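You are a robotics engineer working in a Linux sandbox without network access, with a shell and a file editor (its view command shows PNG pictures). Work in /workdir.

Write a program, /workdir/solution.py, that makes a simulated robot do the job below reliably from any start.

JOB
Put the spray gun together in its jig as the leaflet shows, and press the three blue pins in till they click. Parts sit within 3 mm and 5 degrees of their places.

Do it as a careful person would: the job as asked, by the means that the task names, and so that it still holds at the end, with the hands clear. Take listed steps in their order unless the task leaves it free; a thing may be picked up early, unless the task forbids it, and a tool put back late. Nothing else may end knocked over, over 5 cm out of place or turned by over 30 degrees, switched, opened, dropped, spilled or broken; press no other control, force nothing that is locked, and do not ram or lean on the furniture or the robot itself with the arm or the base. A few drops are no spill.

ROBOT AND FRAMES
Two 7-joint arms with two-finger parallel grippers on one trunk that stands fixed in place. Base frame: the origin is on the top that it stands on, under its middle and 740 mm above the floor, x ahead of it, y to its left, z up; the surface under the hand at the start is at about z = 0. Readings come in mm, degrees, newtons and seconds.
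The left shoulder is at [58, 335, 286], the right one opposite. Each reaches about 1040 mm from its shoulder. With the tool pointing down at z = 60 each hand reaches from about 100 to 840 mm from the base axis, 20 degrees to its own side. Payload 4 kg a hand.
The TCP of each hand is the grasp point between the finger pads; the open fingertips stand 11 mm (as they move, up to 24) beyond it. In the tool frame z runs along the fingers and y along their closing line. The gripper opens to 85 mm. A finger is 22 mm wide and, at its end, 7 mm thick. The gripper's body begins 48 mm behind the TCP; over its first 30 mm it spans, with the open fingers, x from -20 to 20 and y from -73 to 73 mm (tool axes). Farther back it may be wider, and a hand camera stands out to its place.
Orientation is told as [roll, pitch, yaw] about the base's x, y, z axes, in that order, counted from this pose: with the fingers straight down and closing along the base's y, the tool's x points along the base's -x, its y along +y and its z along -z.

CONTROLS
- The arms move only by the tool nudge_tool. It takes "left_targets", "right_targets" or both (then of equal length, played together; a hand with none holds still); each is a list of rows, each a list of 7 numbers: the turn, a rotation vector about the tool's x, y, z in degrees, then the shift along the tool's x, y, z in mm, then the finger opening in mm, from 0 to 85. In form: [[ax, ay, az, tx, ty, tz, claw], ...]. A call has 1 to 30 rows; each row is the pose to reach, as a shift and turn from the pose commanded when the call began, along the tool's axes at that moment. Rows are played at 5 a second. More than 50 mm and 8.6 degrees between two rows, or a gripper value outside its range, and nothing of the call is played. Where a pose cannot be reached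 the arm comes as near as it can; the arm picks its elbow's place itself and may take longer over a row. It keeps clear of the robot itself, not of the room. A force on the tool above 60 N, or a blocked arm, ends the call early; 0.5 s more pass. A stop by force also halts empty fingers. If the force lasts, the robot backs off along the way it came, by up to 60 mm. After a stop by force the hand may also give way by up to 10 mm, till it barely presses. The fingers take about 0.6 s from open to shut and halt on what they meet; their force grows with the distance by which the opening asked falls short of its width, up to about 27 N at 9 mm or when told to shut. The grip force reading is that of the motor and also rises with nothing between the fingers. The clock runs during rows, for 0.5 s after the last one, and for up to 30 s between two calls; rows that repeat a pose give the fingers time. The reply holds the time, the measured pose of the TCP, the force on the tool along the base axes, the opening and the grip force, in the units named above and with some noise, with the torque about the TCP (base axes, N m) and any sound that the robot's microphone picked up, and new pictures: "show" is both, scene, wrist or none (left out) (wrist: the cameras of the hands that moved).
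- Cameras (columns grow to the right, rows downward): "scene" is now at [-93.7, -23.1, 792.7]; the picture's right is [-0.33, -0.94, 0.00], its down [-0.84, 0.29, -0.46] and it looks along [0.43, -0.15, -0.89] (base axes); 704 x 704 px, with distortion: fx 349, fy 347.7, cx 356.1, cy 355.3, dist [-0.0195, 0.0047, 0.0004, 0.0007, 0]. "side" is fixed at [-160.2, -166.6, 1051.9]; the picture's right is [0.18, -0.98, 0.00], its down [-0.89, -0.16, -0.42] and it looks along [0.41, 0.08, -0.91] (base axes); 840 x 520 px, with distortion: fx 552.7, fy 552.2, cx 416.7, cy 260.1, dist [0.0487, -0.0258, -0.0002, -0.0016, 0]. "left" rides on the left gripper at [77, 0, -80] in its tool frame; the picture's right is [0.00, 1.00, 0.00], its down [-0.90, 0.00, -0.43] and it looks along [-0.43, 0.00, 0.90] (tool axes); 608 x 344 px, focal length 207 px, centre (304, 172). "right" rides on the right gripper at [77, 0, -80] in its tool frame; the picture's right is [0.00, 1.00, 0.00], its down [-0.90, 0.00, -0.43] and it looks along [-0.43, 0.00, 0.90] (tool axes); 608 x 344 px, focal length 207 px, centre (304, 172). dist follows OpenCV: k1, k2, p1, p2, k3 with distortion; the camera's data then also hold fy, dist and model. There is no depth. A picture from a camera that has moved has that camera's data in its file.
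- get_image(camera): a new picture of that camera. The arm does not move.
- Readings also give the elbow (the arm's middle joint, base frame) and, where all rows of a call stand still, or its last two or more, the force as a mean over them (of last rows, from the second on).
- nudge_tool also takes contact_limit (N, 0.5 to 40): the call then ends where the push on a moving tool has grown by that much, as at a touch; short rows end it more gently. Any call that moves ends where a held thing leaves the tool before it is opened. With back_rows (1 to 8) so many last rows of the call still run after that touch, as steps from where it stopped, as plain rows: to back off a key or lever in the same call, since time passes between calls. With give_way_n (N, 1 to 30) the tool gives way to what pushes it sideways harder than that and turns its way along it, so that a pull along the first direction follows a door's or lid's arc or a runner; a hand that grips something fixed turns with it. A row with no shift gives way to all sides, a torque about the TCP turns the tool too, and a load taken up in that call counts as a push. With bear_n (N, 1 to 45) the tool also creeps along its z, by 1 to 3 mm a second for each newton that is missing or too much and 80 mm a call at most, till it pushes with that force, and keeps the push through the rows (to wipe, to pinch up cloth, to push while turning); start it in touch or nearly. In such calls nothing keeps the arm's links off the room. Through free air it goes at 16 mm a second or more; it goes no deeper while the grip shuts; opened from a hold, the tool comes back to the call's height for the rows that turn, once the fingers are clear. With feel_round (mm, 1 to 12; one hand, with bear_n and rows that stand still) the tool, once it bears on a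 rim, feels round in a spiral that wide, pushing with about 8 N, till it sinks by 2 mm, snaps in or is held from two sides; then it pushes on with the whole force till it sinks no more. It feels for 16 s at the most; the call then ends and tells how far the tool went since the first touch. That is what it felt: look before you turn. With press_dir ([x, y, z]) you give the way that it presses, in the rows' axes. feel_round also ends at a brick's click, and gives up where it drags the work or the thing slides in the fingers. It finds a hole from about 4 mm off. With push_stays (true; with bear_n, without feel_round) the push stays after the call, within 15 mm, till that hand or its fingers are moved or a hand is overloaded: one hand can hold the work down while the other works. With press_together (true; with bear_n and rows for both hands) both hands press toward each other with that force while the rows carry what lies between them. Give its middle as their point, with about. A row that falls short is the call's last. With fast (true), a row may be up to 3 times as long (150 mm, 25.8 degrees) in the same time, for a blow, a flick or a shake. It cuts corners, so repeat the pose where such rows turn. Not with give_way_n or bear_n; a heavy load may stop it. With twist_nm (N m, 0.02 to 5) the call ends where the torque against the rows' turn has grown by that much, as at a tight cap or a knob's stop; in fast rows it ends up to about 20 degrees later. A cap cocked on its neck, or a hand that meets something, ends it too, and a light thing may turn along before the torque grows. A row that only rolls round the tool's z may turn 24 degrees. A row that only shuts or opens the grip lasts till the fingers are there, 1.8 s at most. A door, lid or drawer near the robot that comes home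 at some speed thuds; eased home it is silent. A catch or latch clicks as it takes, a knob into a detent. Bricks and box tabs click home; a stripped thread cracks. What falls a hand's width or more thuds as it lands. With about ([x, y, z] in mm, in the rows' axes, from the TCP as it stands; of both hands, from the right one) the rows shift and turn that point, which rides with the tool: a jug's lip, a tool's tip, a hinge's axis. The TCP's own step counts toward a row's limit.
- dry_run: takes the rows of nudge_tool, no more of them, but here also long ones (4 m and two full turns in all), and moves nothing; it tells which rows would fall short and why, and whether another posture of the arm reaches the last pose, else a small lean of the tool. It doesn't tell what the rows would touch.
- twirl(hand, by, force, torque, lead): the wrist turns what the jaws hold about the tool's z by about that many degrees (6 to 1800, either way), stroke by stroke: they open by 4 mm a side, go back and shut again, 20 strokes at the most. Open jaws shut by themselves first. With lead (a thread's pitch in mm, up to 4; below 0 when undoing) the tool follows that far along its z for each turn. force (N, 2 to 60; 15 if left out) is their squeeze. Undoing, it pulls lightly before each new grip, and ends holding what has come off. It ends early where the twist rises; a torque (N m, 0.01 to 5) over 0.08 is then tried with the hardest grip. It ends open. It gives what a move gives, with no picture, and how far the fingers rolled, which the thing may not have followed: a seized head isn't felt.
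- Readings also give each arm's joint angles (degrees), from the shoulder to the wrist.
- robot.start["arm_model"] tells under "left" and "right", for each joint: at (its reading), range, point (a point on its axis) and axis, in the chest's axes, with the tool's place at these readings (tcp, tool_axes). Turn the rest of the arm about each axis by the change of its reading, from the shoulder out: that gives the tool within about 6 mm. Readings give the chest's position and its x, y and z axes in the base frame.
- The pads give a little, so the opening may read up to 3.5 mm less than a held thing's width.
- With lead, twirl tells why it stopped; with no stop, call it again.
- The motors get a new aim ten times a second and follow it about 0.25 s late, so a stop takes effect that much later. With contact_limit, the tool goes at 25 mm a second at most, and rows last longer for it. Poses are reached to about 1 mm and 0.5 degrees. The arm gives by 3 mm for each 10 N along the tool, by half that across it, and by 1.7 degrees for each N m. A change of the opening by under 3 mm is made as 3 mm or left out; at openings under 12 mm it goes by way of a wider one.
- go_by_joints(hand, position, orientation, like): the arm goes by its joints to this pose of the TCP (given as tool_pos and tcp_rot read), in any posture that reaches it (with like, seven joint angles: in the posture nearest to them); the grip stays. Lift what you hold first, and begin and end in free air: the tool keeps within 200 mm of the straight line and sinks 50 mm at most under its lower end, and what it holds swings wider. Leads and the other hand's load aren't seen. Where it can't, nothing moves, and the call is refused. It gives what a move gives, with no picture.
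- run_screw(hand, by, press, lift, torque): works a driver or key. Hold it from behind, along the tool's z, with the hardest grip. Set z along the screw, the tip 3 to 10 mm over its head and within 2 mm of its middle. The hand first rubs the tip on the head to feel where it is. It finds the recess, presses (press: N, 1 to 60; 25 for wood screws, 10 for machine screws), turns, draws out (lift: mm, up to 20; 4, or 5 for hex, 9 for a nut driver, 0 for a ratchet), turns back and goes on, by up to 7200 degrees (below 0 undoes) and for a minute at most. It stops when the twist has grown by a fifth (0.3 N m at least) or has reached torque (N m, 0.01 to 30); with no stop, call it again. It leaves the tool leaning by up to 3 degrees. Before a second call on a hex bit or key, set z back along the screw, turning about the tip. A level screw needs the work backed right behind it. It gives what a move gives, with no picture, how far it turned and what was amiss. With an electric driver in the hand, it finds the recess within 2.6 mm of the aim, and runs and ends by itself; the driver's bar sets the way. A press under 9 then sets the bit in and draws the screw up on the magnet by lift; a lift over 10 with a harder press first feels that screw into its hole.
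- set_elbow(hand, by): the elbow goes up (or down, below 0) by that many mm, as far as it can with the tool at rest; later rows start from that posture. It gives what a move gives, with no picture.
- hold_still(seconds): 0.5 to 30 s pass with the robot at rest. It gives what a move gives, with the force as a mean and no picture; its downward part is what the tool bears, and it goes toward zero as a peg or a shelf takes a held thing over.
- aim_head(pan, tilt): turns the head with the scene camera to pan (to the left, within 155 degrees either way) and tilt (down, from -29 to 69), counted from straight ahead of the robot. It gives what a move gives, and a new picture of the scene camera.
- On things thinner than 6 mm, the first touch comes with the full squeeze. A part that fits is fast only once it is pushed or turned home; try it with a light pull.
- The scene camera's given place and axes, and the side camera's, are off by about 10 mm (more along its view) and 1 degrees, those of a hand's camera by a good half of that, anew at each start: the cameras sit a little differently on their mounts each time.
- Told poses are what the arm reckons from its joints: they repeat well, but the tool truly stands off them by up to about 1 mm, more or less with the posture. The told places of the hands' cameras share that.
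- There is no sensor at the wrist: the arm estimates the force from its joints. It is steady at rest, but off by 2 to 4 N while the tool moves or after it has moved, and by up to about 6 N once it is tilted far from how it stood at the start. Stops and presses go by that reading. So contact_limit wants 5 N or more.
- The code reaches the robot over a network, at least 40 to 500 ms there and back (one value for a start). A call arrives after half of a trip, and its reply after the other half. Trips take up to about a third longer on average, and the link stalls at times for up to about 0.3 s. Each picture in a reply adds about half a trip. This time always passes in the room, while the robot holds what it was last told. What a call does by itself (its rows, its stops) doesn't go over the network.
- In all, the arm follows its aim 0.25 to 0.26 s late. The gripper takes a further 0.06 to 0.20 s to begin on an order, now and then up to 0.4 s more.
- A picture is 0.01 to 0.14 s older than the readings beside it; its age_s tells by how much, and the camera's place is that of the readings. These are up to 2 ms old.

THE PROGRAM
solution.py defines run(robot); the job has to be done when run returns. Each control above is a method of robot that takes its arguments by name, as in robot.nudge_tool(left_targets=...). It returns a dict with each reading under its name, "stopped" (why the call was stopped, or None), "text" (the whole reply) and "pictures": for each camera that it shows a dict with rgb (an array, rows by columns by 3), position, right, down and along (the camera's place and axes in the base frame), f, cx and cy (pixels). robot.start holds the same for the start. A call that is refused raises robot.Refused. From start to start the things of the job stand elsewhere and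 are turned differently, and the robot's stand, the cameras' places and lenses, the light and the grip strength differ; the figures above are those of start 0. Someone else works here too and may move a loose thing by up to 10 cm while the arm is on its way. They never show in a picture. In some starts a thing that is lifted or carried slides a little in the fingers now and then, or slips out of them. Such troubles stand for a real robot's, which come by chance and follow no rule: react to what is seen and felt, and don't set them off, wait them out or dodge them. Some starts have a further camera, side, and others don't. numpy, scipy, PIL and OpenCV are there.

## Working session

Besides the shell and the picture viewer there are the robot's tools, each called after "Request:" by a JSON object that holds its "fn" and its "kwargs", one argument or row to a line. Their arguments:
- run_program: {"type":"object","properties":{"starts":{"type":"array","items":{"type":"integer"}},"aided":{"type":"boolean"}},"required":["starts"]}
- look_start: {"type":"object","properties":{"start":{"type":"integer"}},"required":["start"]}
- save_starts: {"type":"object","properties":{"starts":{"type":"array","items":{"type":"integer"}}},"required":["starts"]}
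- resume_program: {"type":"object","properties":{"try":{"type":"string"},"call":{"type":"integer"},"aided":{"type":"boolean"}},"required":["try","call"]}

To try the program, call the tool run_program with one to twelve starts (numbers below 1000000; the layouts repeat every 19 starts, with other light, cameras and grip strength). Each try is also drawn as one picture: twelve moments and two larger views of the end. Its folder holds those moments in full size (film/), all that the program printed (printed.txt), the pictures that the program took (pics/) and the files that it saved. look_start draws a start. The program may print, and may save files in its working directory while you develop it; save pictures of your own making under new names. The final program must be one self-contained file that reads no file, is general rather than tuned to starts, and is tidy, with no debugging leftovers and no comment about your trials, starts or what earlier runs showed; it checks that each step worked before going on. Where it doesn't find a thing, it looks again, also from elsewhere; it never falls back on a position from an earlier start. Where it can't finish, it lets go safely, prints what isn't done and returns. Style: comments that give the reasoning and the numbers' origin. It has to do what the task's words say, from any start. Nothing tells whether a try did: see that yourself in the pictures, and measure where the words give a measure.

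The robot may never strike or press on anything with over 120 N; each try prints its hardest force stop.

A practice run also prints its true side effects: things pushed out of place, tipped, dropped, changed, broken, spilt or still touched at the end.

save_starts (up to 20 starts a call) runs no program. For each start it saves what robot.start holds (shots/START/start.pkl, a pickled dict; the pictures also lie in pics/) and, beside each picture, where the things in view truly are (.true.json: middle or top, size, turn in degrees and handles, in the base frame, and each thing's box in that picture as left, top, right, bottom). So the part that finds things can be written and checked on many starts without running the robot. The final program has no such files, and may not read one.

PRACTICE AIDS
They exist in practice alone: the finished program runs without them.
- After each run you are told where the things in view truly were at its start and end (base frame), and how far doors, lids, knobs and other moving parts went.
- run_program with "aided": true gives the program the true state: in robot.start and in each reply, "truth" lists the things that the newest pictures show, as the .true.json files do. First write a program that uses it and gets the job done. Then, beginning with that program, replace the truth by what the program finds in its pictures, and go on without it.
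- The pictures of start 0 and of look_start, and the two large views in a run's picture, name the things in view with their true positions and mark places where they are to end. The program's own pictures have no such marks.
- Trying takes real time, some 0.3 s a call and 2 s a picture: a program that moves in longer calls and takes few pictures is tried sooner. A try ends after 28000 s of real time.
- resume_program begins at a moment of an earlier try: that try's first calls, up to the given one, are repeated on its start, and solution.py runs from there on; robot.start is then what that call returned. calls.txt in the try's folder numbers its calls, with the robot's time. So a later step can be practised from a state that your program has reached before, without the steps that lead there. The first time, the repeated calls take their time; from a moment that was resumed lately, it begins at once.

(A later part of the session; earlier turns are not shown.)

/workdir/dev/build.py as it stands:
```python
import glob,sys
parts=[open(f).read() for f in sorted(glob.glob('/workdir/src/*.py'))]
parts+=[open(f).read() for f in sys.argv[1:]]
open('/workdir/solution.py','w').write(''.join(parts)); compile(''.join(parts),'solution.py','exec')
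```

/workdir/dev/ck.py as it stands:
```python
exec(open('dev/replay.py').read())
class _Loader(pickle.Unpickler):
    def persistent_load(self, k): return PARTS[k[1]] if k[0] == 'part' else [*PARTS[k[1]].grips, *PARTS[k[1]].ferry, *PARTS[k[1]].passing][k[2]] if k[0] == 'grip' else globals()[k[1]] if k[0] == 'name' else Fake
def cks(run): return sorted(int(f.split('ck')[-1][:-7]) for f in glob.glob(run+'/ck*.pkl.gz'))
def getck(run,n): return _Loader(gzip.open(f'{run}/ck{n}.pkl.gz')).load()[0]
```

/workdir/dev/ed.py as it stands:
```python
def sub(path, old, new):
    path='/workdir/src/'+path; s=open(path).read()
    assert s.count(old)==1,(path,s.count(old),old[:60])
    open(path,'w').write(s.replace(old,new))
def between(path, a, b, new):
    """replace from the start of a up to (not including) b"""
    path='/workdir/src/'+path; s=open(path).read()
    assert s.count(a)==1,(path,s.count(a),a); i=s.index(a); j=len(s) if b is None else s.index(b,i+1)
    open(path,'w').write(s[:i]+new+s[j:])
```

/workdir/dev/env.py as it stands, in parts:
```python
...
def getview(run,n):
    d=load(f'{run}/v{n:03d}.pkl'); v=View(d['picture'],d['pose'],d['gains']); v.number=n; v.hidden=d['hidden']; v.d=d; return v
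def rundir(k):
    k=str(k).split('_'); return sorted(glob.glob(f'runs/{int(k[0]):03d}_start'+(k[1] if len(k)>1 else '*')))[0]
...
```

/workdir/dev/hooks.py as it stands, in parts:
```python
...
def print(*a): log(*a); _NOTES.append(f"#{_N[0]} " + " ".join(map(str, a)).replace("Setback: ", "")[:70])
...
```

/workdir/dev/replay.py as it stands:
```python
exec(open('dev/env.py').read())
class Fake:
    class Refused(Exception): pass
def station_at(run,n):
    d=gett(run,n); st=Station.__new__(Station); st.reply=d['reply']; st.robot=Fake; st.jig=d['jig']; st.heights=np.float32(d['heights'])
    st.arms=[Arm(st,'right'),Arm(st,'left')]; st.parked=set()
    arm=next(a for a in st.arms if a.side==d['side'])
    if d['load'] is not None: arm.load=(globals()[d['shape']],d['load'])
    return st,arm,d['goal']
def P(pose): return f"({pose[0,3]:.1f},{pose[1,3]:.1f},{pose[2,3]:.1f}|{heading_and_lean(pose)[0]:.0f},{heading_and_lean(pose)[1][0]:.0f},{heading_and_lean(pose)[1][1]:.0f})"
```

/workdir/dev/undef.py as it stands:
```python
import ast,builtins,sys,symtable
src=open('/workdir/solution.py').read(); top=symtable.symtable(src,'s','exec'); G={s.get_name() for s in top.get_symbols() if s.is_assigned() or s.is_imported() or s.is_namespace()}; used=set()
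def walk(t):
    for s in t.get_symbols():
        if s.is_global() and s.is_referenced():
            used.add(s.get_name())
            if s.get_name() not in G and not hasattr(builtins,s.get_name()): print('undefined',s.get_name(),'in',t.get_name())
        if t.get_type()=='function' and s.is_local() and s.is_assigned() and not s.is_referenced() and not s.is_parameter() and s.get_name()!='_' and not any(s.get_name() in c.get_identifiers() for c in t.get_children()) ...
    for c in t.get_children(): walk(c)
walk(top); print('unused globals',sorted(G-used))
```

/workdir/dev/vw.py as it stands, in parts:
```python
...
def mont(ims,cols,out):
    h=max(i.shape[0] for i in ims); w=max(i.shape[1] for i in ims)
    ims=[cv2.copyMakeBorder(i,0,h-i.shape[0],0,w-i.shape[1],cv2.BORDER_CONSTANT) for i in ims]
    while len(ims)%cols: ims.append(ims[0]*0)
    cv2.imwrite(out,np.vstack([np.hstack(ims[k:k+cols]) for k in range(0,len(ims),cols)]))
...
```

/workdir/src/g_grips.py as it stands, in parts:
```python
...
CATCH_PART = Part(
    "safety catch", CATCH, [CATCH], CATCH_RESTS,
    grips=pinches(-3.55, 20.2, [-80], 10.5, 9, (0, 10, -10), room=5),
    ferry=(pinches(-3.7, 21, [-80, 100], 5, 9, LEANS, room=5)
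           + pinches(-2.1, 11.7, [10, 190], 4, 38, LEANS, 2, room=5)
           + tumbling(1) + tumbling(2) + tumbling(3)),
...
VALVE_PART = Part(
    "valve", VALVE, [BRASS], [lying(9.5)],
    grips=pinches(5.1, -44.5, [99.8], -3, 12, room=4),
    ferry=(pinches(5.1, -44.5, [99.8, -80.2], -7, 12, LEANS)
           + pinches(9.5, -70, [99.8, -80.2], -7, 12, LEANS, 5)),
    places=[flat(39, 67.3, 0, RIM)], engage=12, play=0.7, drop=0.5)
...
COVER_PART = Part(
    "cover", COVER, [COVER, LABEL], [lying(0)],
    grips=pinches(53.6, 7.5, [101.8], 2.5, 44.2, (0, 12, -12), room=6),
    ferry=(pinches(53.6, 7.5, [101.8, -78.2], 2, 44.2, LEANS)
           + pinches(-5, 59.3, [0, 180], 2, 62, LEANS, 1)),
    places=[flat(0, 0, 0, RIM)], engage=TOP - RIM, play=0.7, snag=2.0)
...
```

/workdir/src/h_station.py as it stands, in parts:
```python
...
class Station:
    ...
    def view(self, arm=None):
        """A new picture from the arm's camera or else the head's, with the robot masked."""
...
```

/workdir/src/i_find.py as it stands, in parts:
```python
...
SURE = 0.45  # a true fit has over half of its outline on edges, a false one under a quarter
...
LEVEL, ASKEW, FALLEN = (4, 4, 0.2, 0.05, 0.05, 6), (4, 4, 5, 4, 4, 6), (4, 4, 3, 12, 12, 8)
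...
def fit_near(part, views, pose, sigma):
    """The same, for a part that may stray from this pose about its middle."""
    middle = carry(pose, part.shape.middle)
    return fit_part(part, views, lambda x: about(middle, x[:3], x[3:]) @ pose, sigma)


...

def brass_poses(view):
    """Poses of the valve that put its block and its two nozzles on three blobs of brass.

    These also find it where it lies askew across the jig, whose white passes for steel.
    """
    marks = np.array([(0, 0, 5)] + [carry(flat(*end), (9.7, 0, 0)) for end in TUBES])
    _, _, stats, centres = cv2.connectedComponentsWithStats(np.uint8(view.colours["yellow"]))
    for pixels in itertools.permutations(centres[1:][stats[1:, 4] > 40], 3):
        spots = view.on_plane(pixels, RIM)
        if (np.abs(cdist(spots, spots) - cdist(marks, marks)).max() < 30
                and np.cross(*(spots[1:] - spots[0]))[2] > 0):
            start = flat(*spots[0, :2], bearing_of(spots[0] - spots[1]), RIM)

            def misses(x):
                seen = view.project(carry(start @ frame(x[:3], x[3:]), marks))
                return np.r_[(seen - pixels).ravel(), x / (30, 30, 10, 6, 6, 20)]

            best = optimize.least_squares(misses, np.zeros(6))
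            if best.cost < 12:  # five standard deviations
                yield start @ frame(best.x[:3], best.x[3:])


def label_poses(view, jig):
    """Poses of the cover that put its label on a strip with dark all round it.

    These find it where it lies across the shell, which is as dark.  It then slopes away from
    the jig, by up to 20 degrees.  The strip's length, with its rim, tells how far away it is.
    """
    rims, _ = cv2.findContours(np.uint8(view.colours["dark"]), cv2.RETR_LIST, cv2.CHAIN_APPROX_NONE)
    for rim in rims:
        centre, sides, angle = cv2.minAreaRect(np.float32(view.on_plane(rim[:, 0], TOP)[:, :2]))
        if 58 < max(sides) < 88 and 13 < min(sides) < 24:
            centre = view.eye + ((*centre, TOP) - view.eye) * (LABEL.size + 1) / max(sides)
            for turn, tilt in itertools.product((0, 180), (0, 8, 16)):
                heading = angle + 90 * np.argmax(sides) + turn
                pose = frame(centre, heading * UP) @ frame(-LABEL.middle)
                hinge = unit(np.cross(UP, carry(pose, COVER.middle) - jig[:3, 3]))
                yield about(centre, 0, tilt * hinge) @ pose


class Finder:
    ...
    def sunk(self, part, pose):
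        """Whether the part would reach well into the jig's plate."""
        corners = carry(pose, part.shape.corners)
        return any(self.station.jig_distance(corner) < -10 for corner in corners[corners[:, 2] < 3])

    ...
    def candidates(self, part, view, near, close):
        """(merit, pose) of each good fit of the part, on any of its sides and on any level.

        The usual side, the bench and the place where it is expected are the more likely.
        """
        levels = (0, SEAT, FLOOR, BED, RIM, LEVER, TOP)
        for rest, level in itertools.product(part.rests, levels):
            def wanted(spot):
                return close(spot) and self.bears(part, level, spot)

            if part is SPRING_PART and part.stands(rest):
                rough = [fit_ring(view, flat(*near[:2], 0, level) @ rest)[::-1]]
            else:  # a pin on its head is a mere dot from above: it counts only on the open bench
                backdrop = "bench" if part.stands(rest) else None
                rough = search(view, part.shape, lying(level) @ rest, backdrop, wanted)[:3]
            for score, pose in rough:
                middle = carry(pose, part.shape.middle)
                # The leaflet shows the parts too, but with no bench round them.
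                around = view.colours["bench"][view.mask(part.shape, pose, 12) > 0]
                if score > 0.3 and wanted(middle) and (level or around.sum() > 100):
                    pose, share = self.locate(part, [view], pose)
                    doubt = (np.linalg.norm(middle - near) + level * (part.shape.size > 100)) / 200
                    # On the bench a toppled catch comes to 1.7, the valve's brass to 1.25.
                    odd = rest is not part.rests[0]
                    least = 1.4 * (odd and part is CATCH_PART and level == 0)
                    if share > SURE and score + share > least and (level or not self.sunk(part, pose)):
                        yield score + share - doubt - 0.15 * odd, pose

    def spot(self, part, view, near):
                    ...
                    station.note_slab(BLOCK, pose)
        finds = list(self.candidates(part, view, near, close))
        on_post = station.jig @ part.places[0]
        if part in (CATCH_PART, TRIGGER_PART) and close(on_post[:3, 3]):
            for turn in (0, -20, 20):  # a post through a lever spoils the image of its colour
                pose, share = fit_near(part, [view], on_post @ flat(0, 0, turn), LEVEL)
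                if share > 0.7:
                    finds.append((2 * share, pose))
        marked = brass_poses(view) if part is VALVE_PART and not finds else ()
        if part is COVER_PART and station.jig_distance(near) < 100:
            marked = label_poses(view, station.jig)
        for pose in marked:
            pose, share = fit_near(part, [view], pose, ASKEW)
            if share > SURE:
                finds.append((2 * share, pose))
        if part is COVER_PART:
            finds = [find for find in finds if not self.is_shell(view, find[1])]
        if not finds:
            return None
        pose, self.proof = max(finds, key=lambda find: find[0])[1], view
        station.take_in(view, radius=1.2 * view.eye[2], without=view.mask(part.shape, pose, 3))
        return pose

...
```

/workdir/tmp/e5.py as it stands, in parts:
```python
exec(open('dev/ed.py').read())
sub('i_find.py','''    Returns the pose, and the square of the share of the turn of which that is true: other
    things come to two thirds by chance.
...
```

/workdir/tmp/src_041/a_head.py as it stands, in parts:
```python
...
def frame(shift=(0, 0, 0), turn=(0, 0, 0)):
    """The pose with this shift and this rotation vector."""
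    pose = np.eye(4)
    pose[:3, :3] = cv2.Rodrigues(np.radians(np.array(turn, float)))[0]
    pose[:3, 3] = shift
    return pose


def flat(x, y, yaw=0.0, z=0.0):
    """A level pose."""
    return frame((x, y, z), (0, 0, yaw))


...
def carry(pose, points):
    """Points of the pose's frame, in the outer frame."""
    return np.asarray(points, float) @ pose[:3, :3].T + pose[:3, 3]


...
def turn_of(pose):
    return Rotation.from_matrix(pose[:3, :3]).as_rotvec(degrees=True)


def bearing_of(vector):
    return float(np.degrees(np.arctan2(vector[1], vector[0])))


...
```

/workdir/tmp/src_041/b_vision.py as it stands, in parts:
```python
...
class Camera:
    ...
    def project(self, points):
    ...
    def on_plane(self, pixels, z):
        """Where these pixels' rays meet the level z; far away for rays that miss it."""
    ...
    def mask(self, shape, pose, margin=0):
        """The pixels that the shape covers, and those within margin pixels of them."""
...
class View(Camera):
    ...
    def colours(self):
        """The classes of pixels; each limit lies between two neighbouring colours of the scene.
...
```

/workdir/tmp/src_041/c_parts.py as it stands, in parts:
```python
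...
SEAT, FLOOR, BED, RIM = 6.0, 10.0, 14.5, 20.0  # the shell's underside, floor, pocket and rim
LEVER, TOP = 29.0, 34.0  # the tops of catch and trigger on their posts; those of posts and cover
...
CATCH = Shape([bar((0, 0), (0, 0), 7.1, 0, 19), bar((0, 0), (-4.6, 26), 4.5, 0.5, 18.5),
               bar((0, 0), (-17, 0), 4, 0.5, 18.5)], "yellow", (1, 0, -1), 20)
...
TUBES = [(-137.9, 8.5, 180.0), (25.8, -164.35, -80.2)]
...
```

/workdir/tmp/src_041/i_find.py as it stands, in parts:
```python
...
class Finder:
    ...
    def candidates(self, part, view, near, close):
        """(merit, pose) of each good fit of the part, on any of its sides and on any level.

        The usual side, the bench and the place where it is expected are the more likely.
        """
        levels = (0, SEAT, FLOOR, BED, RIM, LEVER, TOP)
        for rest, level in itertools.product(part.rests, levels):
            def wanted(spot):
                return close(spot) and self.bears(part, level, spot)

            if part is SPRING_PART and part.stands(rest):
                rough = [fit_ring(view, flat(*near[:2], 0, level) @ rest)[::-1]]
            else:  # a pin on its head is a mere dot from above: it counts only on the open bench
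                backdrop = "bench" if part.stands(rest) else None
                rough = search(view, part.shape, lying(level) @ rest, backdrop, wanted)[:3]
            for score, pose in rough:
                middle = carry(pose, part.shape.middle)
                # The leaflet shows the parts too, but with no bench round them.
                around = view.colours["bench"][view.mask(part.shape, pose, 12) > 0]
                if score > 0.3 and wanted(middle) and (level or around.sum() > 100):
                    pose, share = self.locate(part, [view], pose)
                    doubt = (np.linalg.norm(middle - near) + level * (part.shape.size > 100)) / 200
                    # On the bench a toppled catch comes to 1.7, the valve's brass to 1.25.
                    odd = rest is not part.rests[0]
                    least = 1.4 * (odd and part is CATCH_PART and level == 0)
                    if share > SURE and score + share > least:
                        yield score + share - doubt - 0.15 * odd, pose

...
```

```bash
cd /workdir && cat > tmp/q2.py <<'E'
exec(open('dev/ck.py').read())
def test(key,ck,ns,part):
    run=rundir(key); job=getck(run,ck); F=job.finder
    for n in ns:
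        try: v=getview(run,n)
        except Exception: continue
        job.station.jig=v.d['jig']
        near=v.on_plane([v.size/2],10)[0]
        t=[(x['centre'],x['yaw'],x.get('tilt')) for x in v.d['truth'] if x['name']=='gun '+part.name]
        print(key,n,t)
        for m,p in F.candidates(part,v,near,lambda s: np.linalg.norm((s-near)[:2])<230): print('   cand',round(m,2),carry(p,part.shape.middle).round(1),turn_of(p).round(1),F.sunk(part,p), round(fit_near(part,[v],p,LEVEL)[1],2))
        for p in brass_poses(v):
            p,s=fit_near(part,[v],p,ASKEW); print('   brass',round(2*s,2),carry(p,part.shape.middle).round(1),turn_of(p).round(1),F.sunk(part,p))
test('41_116',193,range(194,204),VALVE_PART)
test('41_113',111,range(112,120),VALVE_PART)
E
python3 tmp/q2.py
```

```text
41_116 195 [([352.0, -67.0, 24.0], -86.0, 9)]
   brass 1.37 [357.5 -70.8  10.8] [ -1.7   0.9 -83.1] True
41_116 197 [([352.0, -67.0, 24.0], -86.0, 9)]
   brass 1.46 [355.2 -79.1  16.9] [  2.5   4.2 -81.8] True
41_116 199 [([352.0, -67.0, 24.0], -86.0, 9)]
41_116 201 [([352.0, -67.0, 24.0], -86.0, 9)]
   brass 1.02 [361.4 -73.9  10.3] [ -2.3  13.2 -81. ] True
   brass 1.97 [351.6 -67.3  23.5] [ -6.7  -6.6 -86.2] False
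41_116 203 [([352.0, -67.0, 24.0], -86.0, 9)]
   brass 1.48 [357.8 -76.8   7.9] [  3.2   0.6 -81.7] True
41_113 113 [([250.0, -168.0, 24.0], -85.0, 9)]
   brass 1.09 [ 257.5 -172.5   14.7] [ -3.9   2.6 -80.9] True
41_113 115 [([250.0, -168.0, 24.0], -85.0, 9)]
   brass 1.05 [ 256.3 -184.2   18.5] [  3.    8.9 -77.5] True
41_113 117 [([250.0, -168.0, 24.0], -85.0, 9)]
   brass 1.4 [ 257.4 -172.7    6.8] [ -0.   -0.6 -80.6] True
41_113 119 [([250.0, -168.0, 24.0], -85.0, 9)]
   brass 1.2 [ 258.2 -183.    18.3] [  0.8   9.2 -77.9] True
   brass 1.86 [ 251.  -168.2   24.2] [ -7.1  -5.6 -84.3] False
```

```bash
cd /workdir && cat > tmp/e.py <<'E'
exec(open('dev/ed.py').read())
between('i_find.py','def brass_poses(view):','def label_poses', '''def brass_poses(view):
    """Poses of the valve that put its block and its two nozzles on three blobs of brass.

    These also find it where it lies askew across the jig, whose white passes for steel.  Three
    points allow several slants, so the block is tried on each level that it may lie on.
    """
    marks = np.array([(0, 0, 5)] + [carry(flat(*end), (9.7, 0, 0)) for end in TUBES])
    _, _, stats, centres = cv2.connectedComponentsWithStats(np.uint8(view.colours["yellow"]))
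    for pixels, level in itertools.product(itertools.permutations(centres[1:][stats[1:, 4] > 40], 3),
                                           (0, FLOOR, RIM, TOP)):
        spots = view.on_plane(pixels, level + 9.5)
        if (np.abs(cdist(spots, spots) - cdist(marks, marks)).max() < 30
                and np.cross(*(spots[1:] - spots[0]))[2] > 0):
            start = flat(*spots[0, :2], bearing_of(spots[0] - spots[1]), spots[0, 2])

            def misses(x):
                seen = view.project(carry(start @ frame(x[:3], x[3:]), marks))
                return np.r_[(seen - pixels).ravel(), x / (30, 30, 2, 10, 10, 20)]

            best = optimize.least_squares(misses, np.zeros(6))
            if best.cost < 12:  # five standard deviations
                yield start @ frame(best.x[:3], best.x[3:])


''')
sub('i_find.py', "share > least and (level or not self.sunk(part, pose)):", "share > least:")
sub('i_find.py', '''            if share > SURE:
                finds.append((2 * share, pose))
        if part is COVER_PART:''', '''            if share > SURE and not self.sunk(part, pose):
                finds.append((2 * share, pose))
        if part is COVER_PART:''')
E
python3 tmp/e.py && python3 tmp/q2.py
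```

```text
41_116 195 [([352.0, -67.0, 24.0], -86.0, 9)]
   brass 1.34 [357.2 -70.6  13.8] [ -3.2   1.9 -83.3] True
   brass 1.55 [357.8 -71.    3.6] [  2.  -3. -83.] True
   brass 1.54 [357.6 -71.2   3. ] [  2.5  -4.2 -83.1] True
   brass 1.46 [354.4 -72.    2.9] [  5.3 -23.7 -83.9] True
41_116 197 [([352.0, -67.0, 24.0], -86.0, 9)]
   brass 1.6 [355.2 -78.5  16.7] [  2.    3.6 -82.1] True
   brass 1.56 [354.2 -75.   23.7] [ -3.5   3.3 -83.5] False
   brass 1.33 [354.8 -77.8  17.1] [  1.2   2.7 -82.4] False
41_116 199 [([352.0, -67.0, 24.0], -86.0, 9)]
41_116 201 [([352.0, -67.0, 24.0], -86.0, 9)]
   brass 0.85 [358.7 -83.1  13.4] [  2.5   3.8 -80.3] True
   brass 1.42 [356.7 -64.8  33.4] [-14.1  10.6 -86. ] True
   brass 1.87 [353.2 -66.2  26.5] [ -9.1  -0.5 -86.2] False
   brass 1.97 [351.5 -67.4  23.3] [ -6.6  -7.1 -86.3] False
   brass 1.97 [351.1 -67.7  22.7] [ -6.   -9.  -86.3] False
41_116 203 [([352.0, -67.0, 24.0], -86.0, 9)]
   brass 1.49 [357.9 -76.8   7.9] [  3.2   0.6 -81.7] True
   brass 1.45 [357.9 -77.2   7.9] [  3.3   0.9 -81.6] True
   brass 1.35 [357.7 -76.9   7.3] [  3.4  -0.  -81.8] True
41_113 113 [([250.0, -168.0, 24.0], -85.0, 9)]
   brass 1.11 [ 257.5 -172.5   15.2] [ -4.2   2.9 -80.9] True
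   brass 1.48 [ 257.9 -172.9    3.3] [  2.2  -2.9 -80.7] True
   brass 1.52 [ 258.2 -173.     0.3] [  3.7  -4.7 -80.6] True
   brass 1.59 [ 255.7 -175.8   -2.3] [  9.2 -27.3 -81.1] True
41_113 115 [([250.0, -168.0, 24.0], -85.0, 9)]
   brass 1.06 [ 256.4 -184.2   18.5] [  2.9   9.  -77.5] True
   brass 1.08 [ 256.3 -184.3   18.4] [  3.1   8.8 -77.5] True
   brass 1.36 [ 256.1 -181.8    9. ] [  7.    3.  -78.4] True
41_113 117 [([250.0, -168.0, 24.0], -85.0, 9)]
   brass 1.41 [ 257.6 -172.7    6.4] [  0.1  -0.6 -80.6] True
   brass 1.6 [ 258.2 -173.     0.3] [  3.2  -3.2 -80.3] True
   brass 1.54 [ 258.  -173.    -0.1] [  3.6  -4.3 -80.4] True
41_113 119 [([250.0, -168.0, 24.0], -85.0, 9)]
   brass 1.21 [ 258.1 -183.1   18.2] [  1.    9.  -77.9] True
   brass 1.84 [ 251.2 -168.1   24.4] [ -7.3  -5.3 -84.3] False
   brass 1.86 [ 251.  -168.2   24.2] [ -7.1  -5.6 -84.3] False
   brass 1.81 [ 250.9 -168.3   24. ] [ -6.9  -6.  -84.2] False
```

```bash
cd /workdir && cat > tmp/q3.py <<'E'
exec(open('dev/ck.py').read())
ims=[]
for key,n in (('41_116',203),('41_116',201),('41_113',115),('41_113',119)):
    v=getview(rundir(key),n)
    im=gam(cv2.resize(np.uint8(np.clip(v.rgb[...,::-1],0,255)),None,fx=1.5,fy=1.5,interpolation=cv2.INTER_CUBIC),.7)
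    cs,_=cv2.findContours(cv2.resize(np.uint8(v.colours['yellow']),im.shape[1::-1],interpolation=cv2.INTER_NEAREST),cv2.RETR_LIST,cv2.CHAIN_APPROX_SIMPLE); cv2.drawContours(im,cs,-1,(255,0,255),1)
    ims.append(im)
mont(ims,2,'tmp/a.png')
E
python3 tmp/q3.py
```

```text
(no output)
```

View /workdir/tmp/a.png

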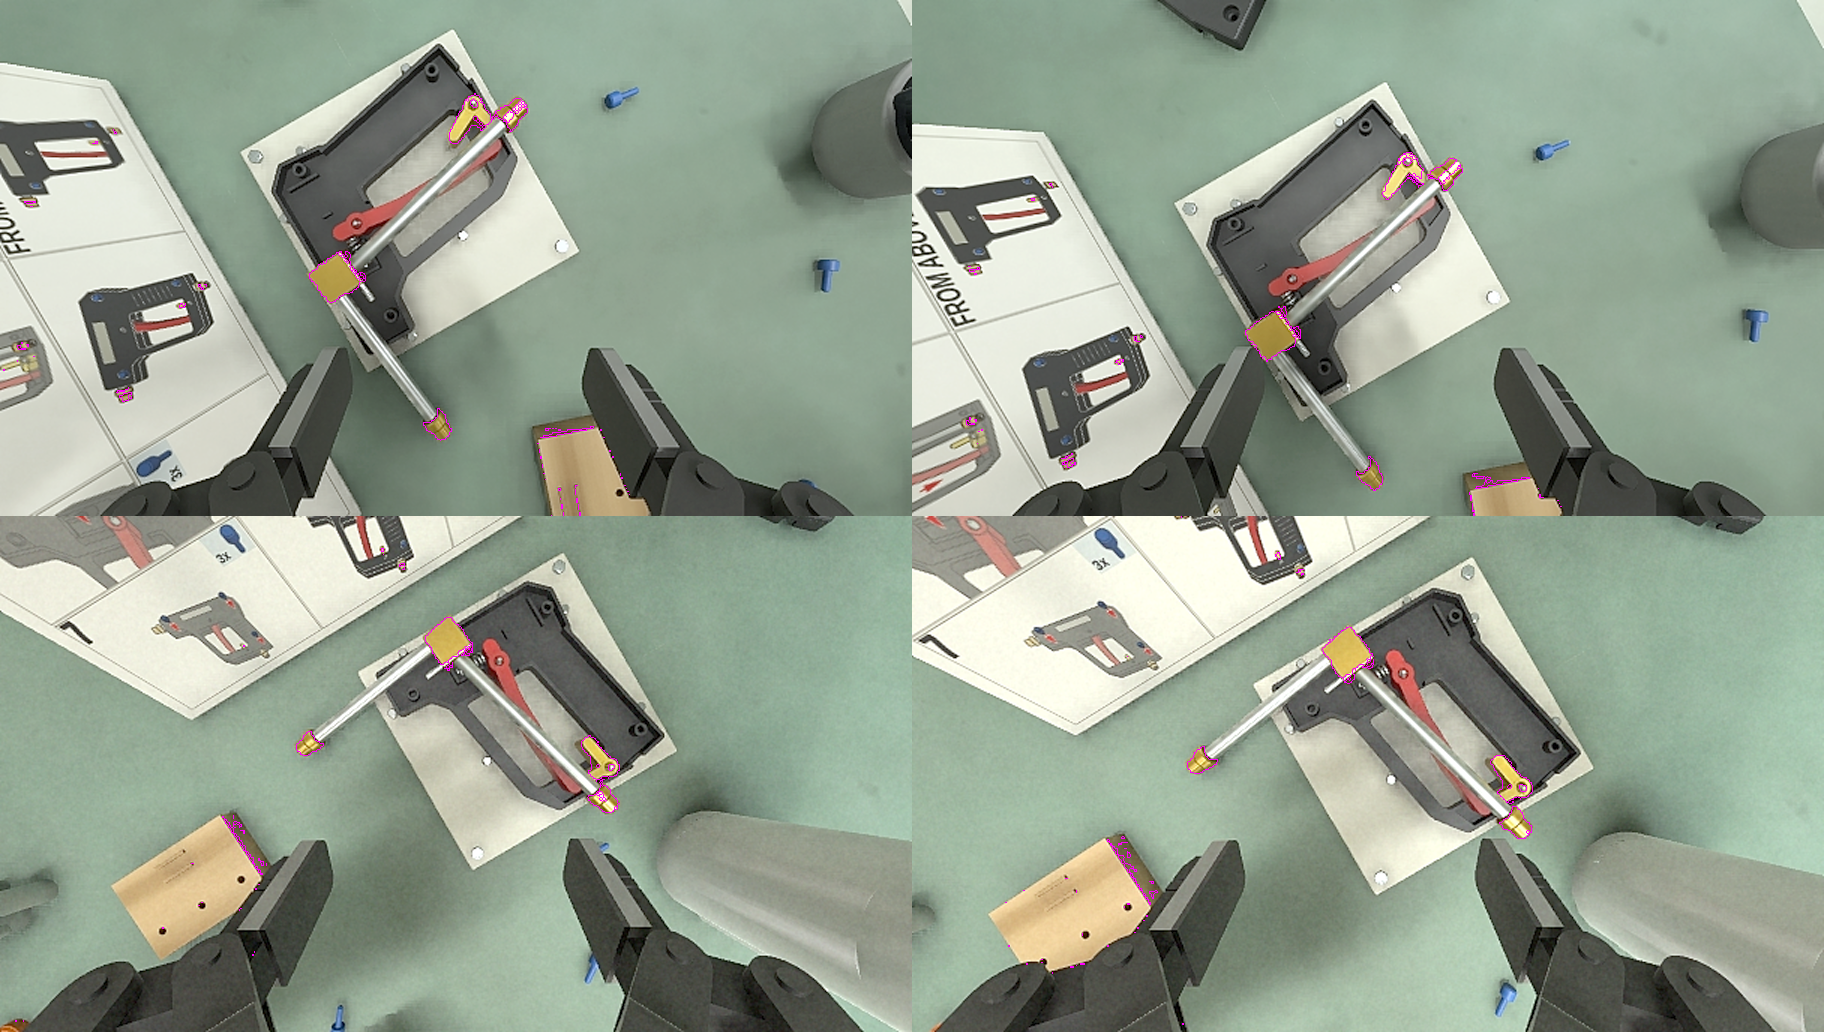

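```bash
cd /workdir && cat > tmp/e.py <<'E'
exec(open('dev/ed.py').read())
old=open('tmp/src_041/i_find.py').read()
old=old[old.index('def brass_poses(view):'):old.index('def label_poses')]
between('i_find.py','def brass_poses(view):','def label_poses', old)
sub('i_find.py','def brass_poses(view):','def brass_poses(view, jig):')
sub('i_find.py','''    _, _, stats, centres = cv2.connectedComponentsWithStats(np.uint8(view.colours["yellow"]))
''','''    catch = view.mask(CATCH, jig @ CATCH_PART.places[0], 1)  # it is as yellow, and may touch one
    _, _, stats, centres = cv2.connectedComponentsWithStats(np.uint8(view.colours["yellow"] > catch))
''')
sub('i_find.py','marked = brass_poses(view) if','marked = brass_poses(view, station.jig) if')
E
python3 tmp/e.py && sed -i 's/brass_poses(v)/brass_poses(v,v.d["jig"])/' tmp/q2.py && python3 tmp/q2.py
```

```text
41_116 195 [([352.0, -67.0, 24.0], -86.0, 9)]
   brass 1.81 [351.8 -66.1  23.8] [ -7.2  -5.3 -86.3] False
41_116 197 [([352.0, -67.0, 24.0], -86.0, 9)]
   brass 1.68 [351.7 -67.8  26.6] [ -8.2  -3.4 -86.2] False
41_116 199 [([352.0, -67.0, 24.0], -86.0, 9)]
   brass 0.8 [378.3 -78.4  -3. ] [  7.  -12.7 -74.2] True
41_116 201 [([352.0, -67.0, 24.0], -86.0, 9)]
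   brass 1.97 [351.6 -67.3  23.5] [ -6.7  -6.6 -86.2] False
41_116 203 [([352.0, -67.0, 24.0], -86.0, 9)]
   brass 1.81 [351.8 -66.8  23.9] [ -7.3  -5.7 -86.3] False
41_113 113 [([250.0, -168.0, 24.0], -85.0, 9)]
   brass 1.8 [ 251.7 -167.9   26.9] [ -8.9  -2.5 -84.2] False
41_113 115 [([250.0, -168.0, 24.0], -85.0, 9)]
   brass 1.7 [ 250.7 -168.    23.7] [ -7.2  -5.6 -84.4] False
41_113 117 [([250.0, -168.0, 24.0], -85.0, 9)]
   brass 1.75 [ 250.3 -168.1   24.5] [ -7.4  -5.1 -84.2] False
41_113 119 [([250.0, -168.0, 24.0], -85.0, 9)]
   brass 1.86 [ 251.  -168.2   24.2] [ -7.1  -5.6 -84.3] False
```

```bash
cd /workdir && python3 dev/build.py && awk 'length>100{print FILENAME": "FNR": "length}' solution.py; python3 dev/undef.py
```

```text
solution.py: 1615: 101
undefined self in top
undefined pose in top
unused local inset slab
unused local z slab
unused local j slab
unused local k slab
unused local rays balls_shape
unused local radius forward
unused local x heading_and_lean
unused local y heading_and_lean
unused local skin swing
unused local skin route
unused local back pinches
unused local place calibrate
unused local pipes fit_part
unused local grey fit_ring
unused local rings fit_ring
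unused local rest sightings
unused local detour options
unused local room sight
unused local yaw drags_for
unused local edge drags_for
unused local ahead hand_over
unused local end lower
unused local rooms clear_ways
unused local limit clear_ways
unused globals ['run', 'toppled']
```

```bash
cd /workdir && diff -r tmp/src_041 src | grep -v "^<" | cut -c1-130; cat dev/undef.py | head -30
```

```text
diff -r tmp/src_041/f_arm.py src/f_arm.py
19c19
---
>     weight = 5
diff -r tmp/src_041/g_grips.py src/g_grips.py
15d14
22,25d20
27c22
---
>         """Where the tool goes for a part at this pose: with both fingertips equally high."""
29c24
---
>         turn = -np.degrees(np.arcsin(tool[2, 1])) * unit(np.cross(tool[:3, 1], UP))
33,35c28,30
---
>         """Whether the hand then comes from above, closes about level and stays off the bench."""
>         across, closing, along, height = (pose @ self.pose)[2]
>         return (abs(closing) < 0.35 and along < -0.3
109,118d103
208,209c193
---
>            + pinches(9.5, -70, [99.8, -80.2], -7, 12, LEANS, 5)),
diff -r tmp/src_041/h_station.py src/h_station.py
61a62,65
>     def nearest(self, spot):
>         """The arm on the spot's side."""
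>         return min(self.arms, key=lambda arm: np.linalg.norm(arm.chain.shoulder - spot))
> 
diff -r tmp/src_041/i_find.py src/i_find.py
105c105
---
> def brass_poses(view, jig):
111c111,112
---
>     catch = view.mask(CATCH, jig @ CATCH_PART.places[0], 1)  # it is as yellow, and may touch one
>     _, _, stats, centres = cv2.connectedComponentsWithStats(np.uint8(view.colours["yellow"] > catch))
222a224,236
>     def sunk(self, part, pose):
>         """Whether the part would reach well into the jig's plate."""
>         corners = carry(pose, part.shape.corners)
>         return any(self.station.jig_distance(corner) < -10 for corner in corners[corners[:, 2] < 3])
> 
>     def is_shell(self, view, pose):
>         """Whether it is the shell that a fit of the cover has found: it has the same outline.
> 
>         It lies 14 mm under the cover's place, and a tenth of it is the red and yellow of its parts.
>         """
>         inner = np.maximum(view.colours["red"], view.colours["yellow"])[view.mask(COVER, pose) > 0]
>         return apart(pose, self.station.jig)[0] < RIM - 5 or inner.sum() > 0.04 * inner.size
> 
273,276c287,289
---
>         marked = brass_poses(view, station.jig) if part is VALVE_PART and not finds else ()
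>         if part is COVER_PART and station.jig_distance(near) < 100:
>             marked = label_poses(view, station.jig)
279c292
---
>             if share > SURE and not self.sunk(part, pose):
280a294,295
>         if part is COVER_PART:
>             finds = [find for find in finds if not self.is_shell(view, find[1])]
diff -r tmp/src_041/j_job.py src/j_job.py
11c11
---
> TRIES, DRAGS = 15, 10  # for each part
142,143c142,144
---
>                 with contextlib.suppress(Refusal):
>                     self.take_over(arm)
>                     return station.look(arm, spot, distance)
157c158,159
---
>                 view = self.look_at(part.shape, guess,
>                                     way.arm if way.cost < np.inf else station.nearest(spot))
225c227
---
>         self.grasp(part, arm, grip, pose, LOOSE * abs((pose @ grip.pose)[2, 1]))
291c293,295
---
>         """A pin's shaft is 4.8 mm thick.  Just after a slip, the fingers may still be closing."""
>         slipped = "left the tool" in (self.station.reply["stopped"] or "")
>         return self.arm.load is not None and self.arm.gap > 2 and not slipped
554,555c558
---
>             self.take_over(station.nearest(station.jig[:3, 3]))
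import ast,builtins,sys,symtable
src=open('/workdir/solution.py').read(); top=symtable.symtable(src,'s','exec'); G={s.get_name() for s in top.get_symbols() if s.is_assigned() or s.is_imported() or s.is_namespace()}; used=set()
def walk(t):
    for s in t.get_symbols():
        if s.is_global() and s.is_referenced():
            used.add(s.get_name())
            if s.get_name() not in G and not hasattr(builtins,s.get_name()): print('undefined',s.get_name(),'in',t.get_name())
        if t.get_type()=='function' and s.is_local() and s.is_assigned() and not s.is_referenced() and not s.is_parameter() and s.get_name()!='_' and not any(s.get_name() in c.get_identifiers() for c in t.get_children()): print('unused local',s.get_name(),t.get_name())
    for c in t.get_children(): walk(c)
walk(top); print('unused globals',sorted(G-used))
```

```bash
cd /workdir && cat > tmp/e.py <<'E'
exec(open('dev/ed.py').read())
sub('i_find.py','''    catch = view.mask(CATCH, jig @ CATCH_PART.places[0], 1)  # it is as yellow, and may touch one
    _, _, stats, centres = cv2.connectedComponentsWithStats(np.uint8(view.colours["yellow"] > catch))
''','''    catch = view.mask(CATCH, jig @ CATCH_PART.places[0], 1)  # it is as yellow, and may touch one
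    brass = np.uint8(view.colours["yellow"] > catch)
    _, _, stats, centres = cv2.connectedComponentsWithStats(brass)
''')
E
python3 tmp/e.py && python3 dev/build.py && awk 'length>100{print FILENAME": "FNR": "length}' solution.py; python3 dev/build.py dev/hooks.py; df -h /workdir | tail -1; du -sh runs
```

```text
/dev/vda        252G   25G   57G  30% /
23G	runs
```

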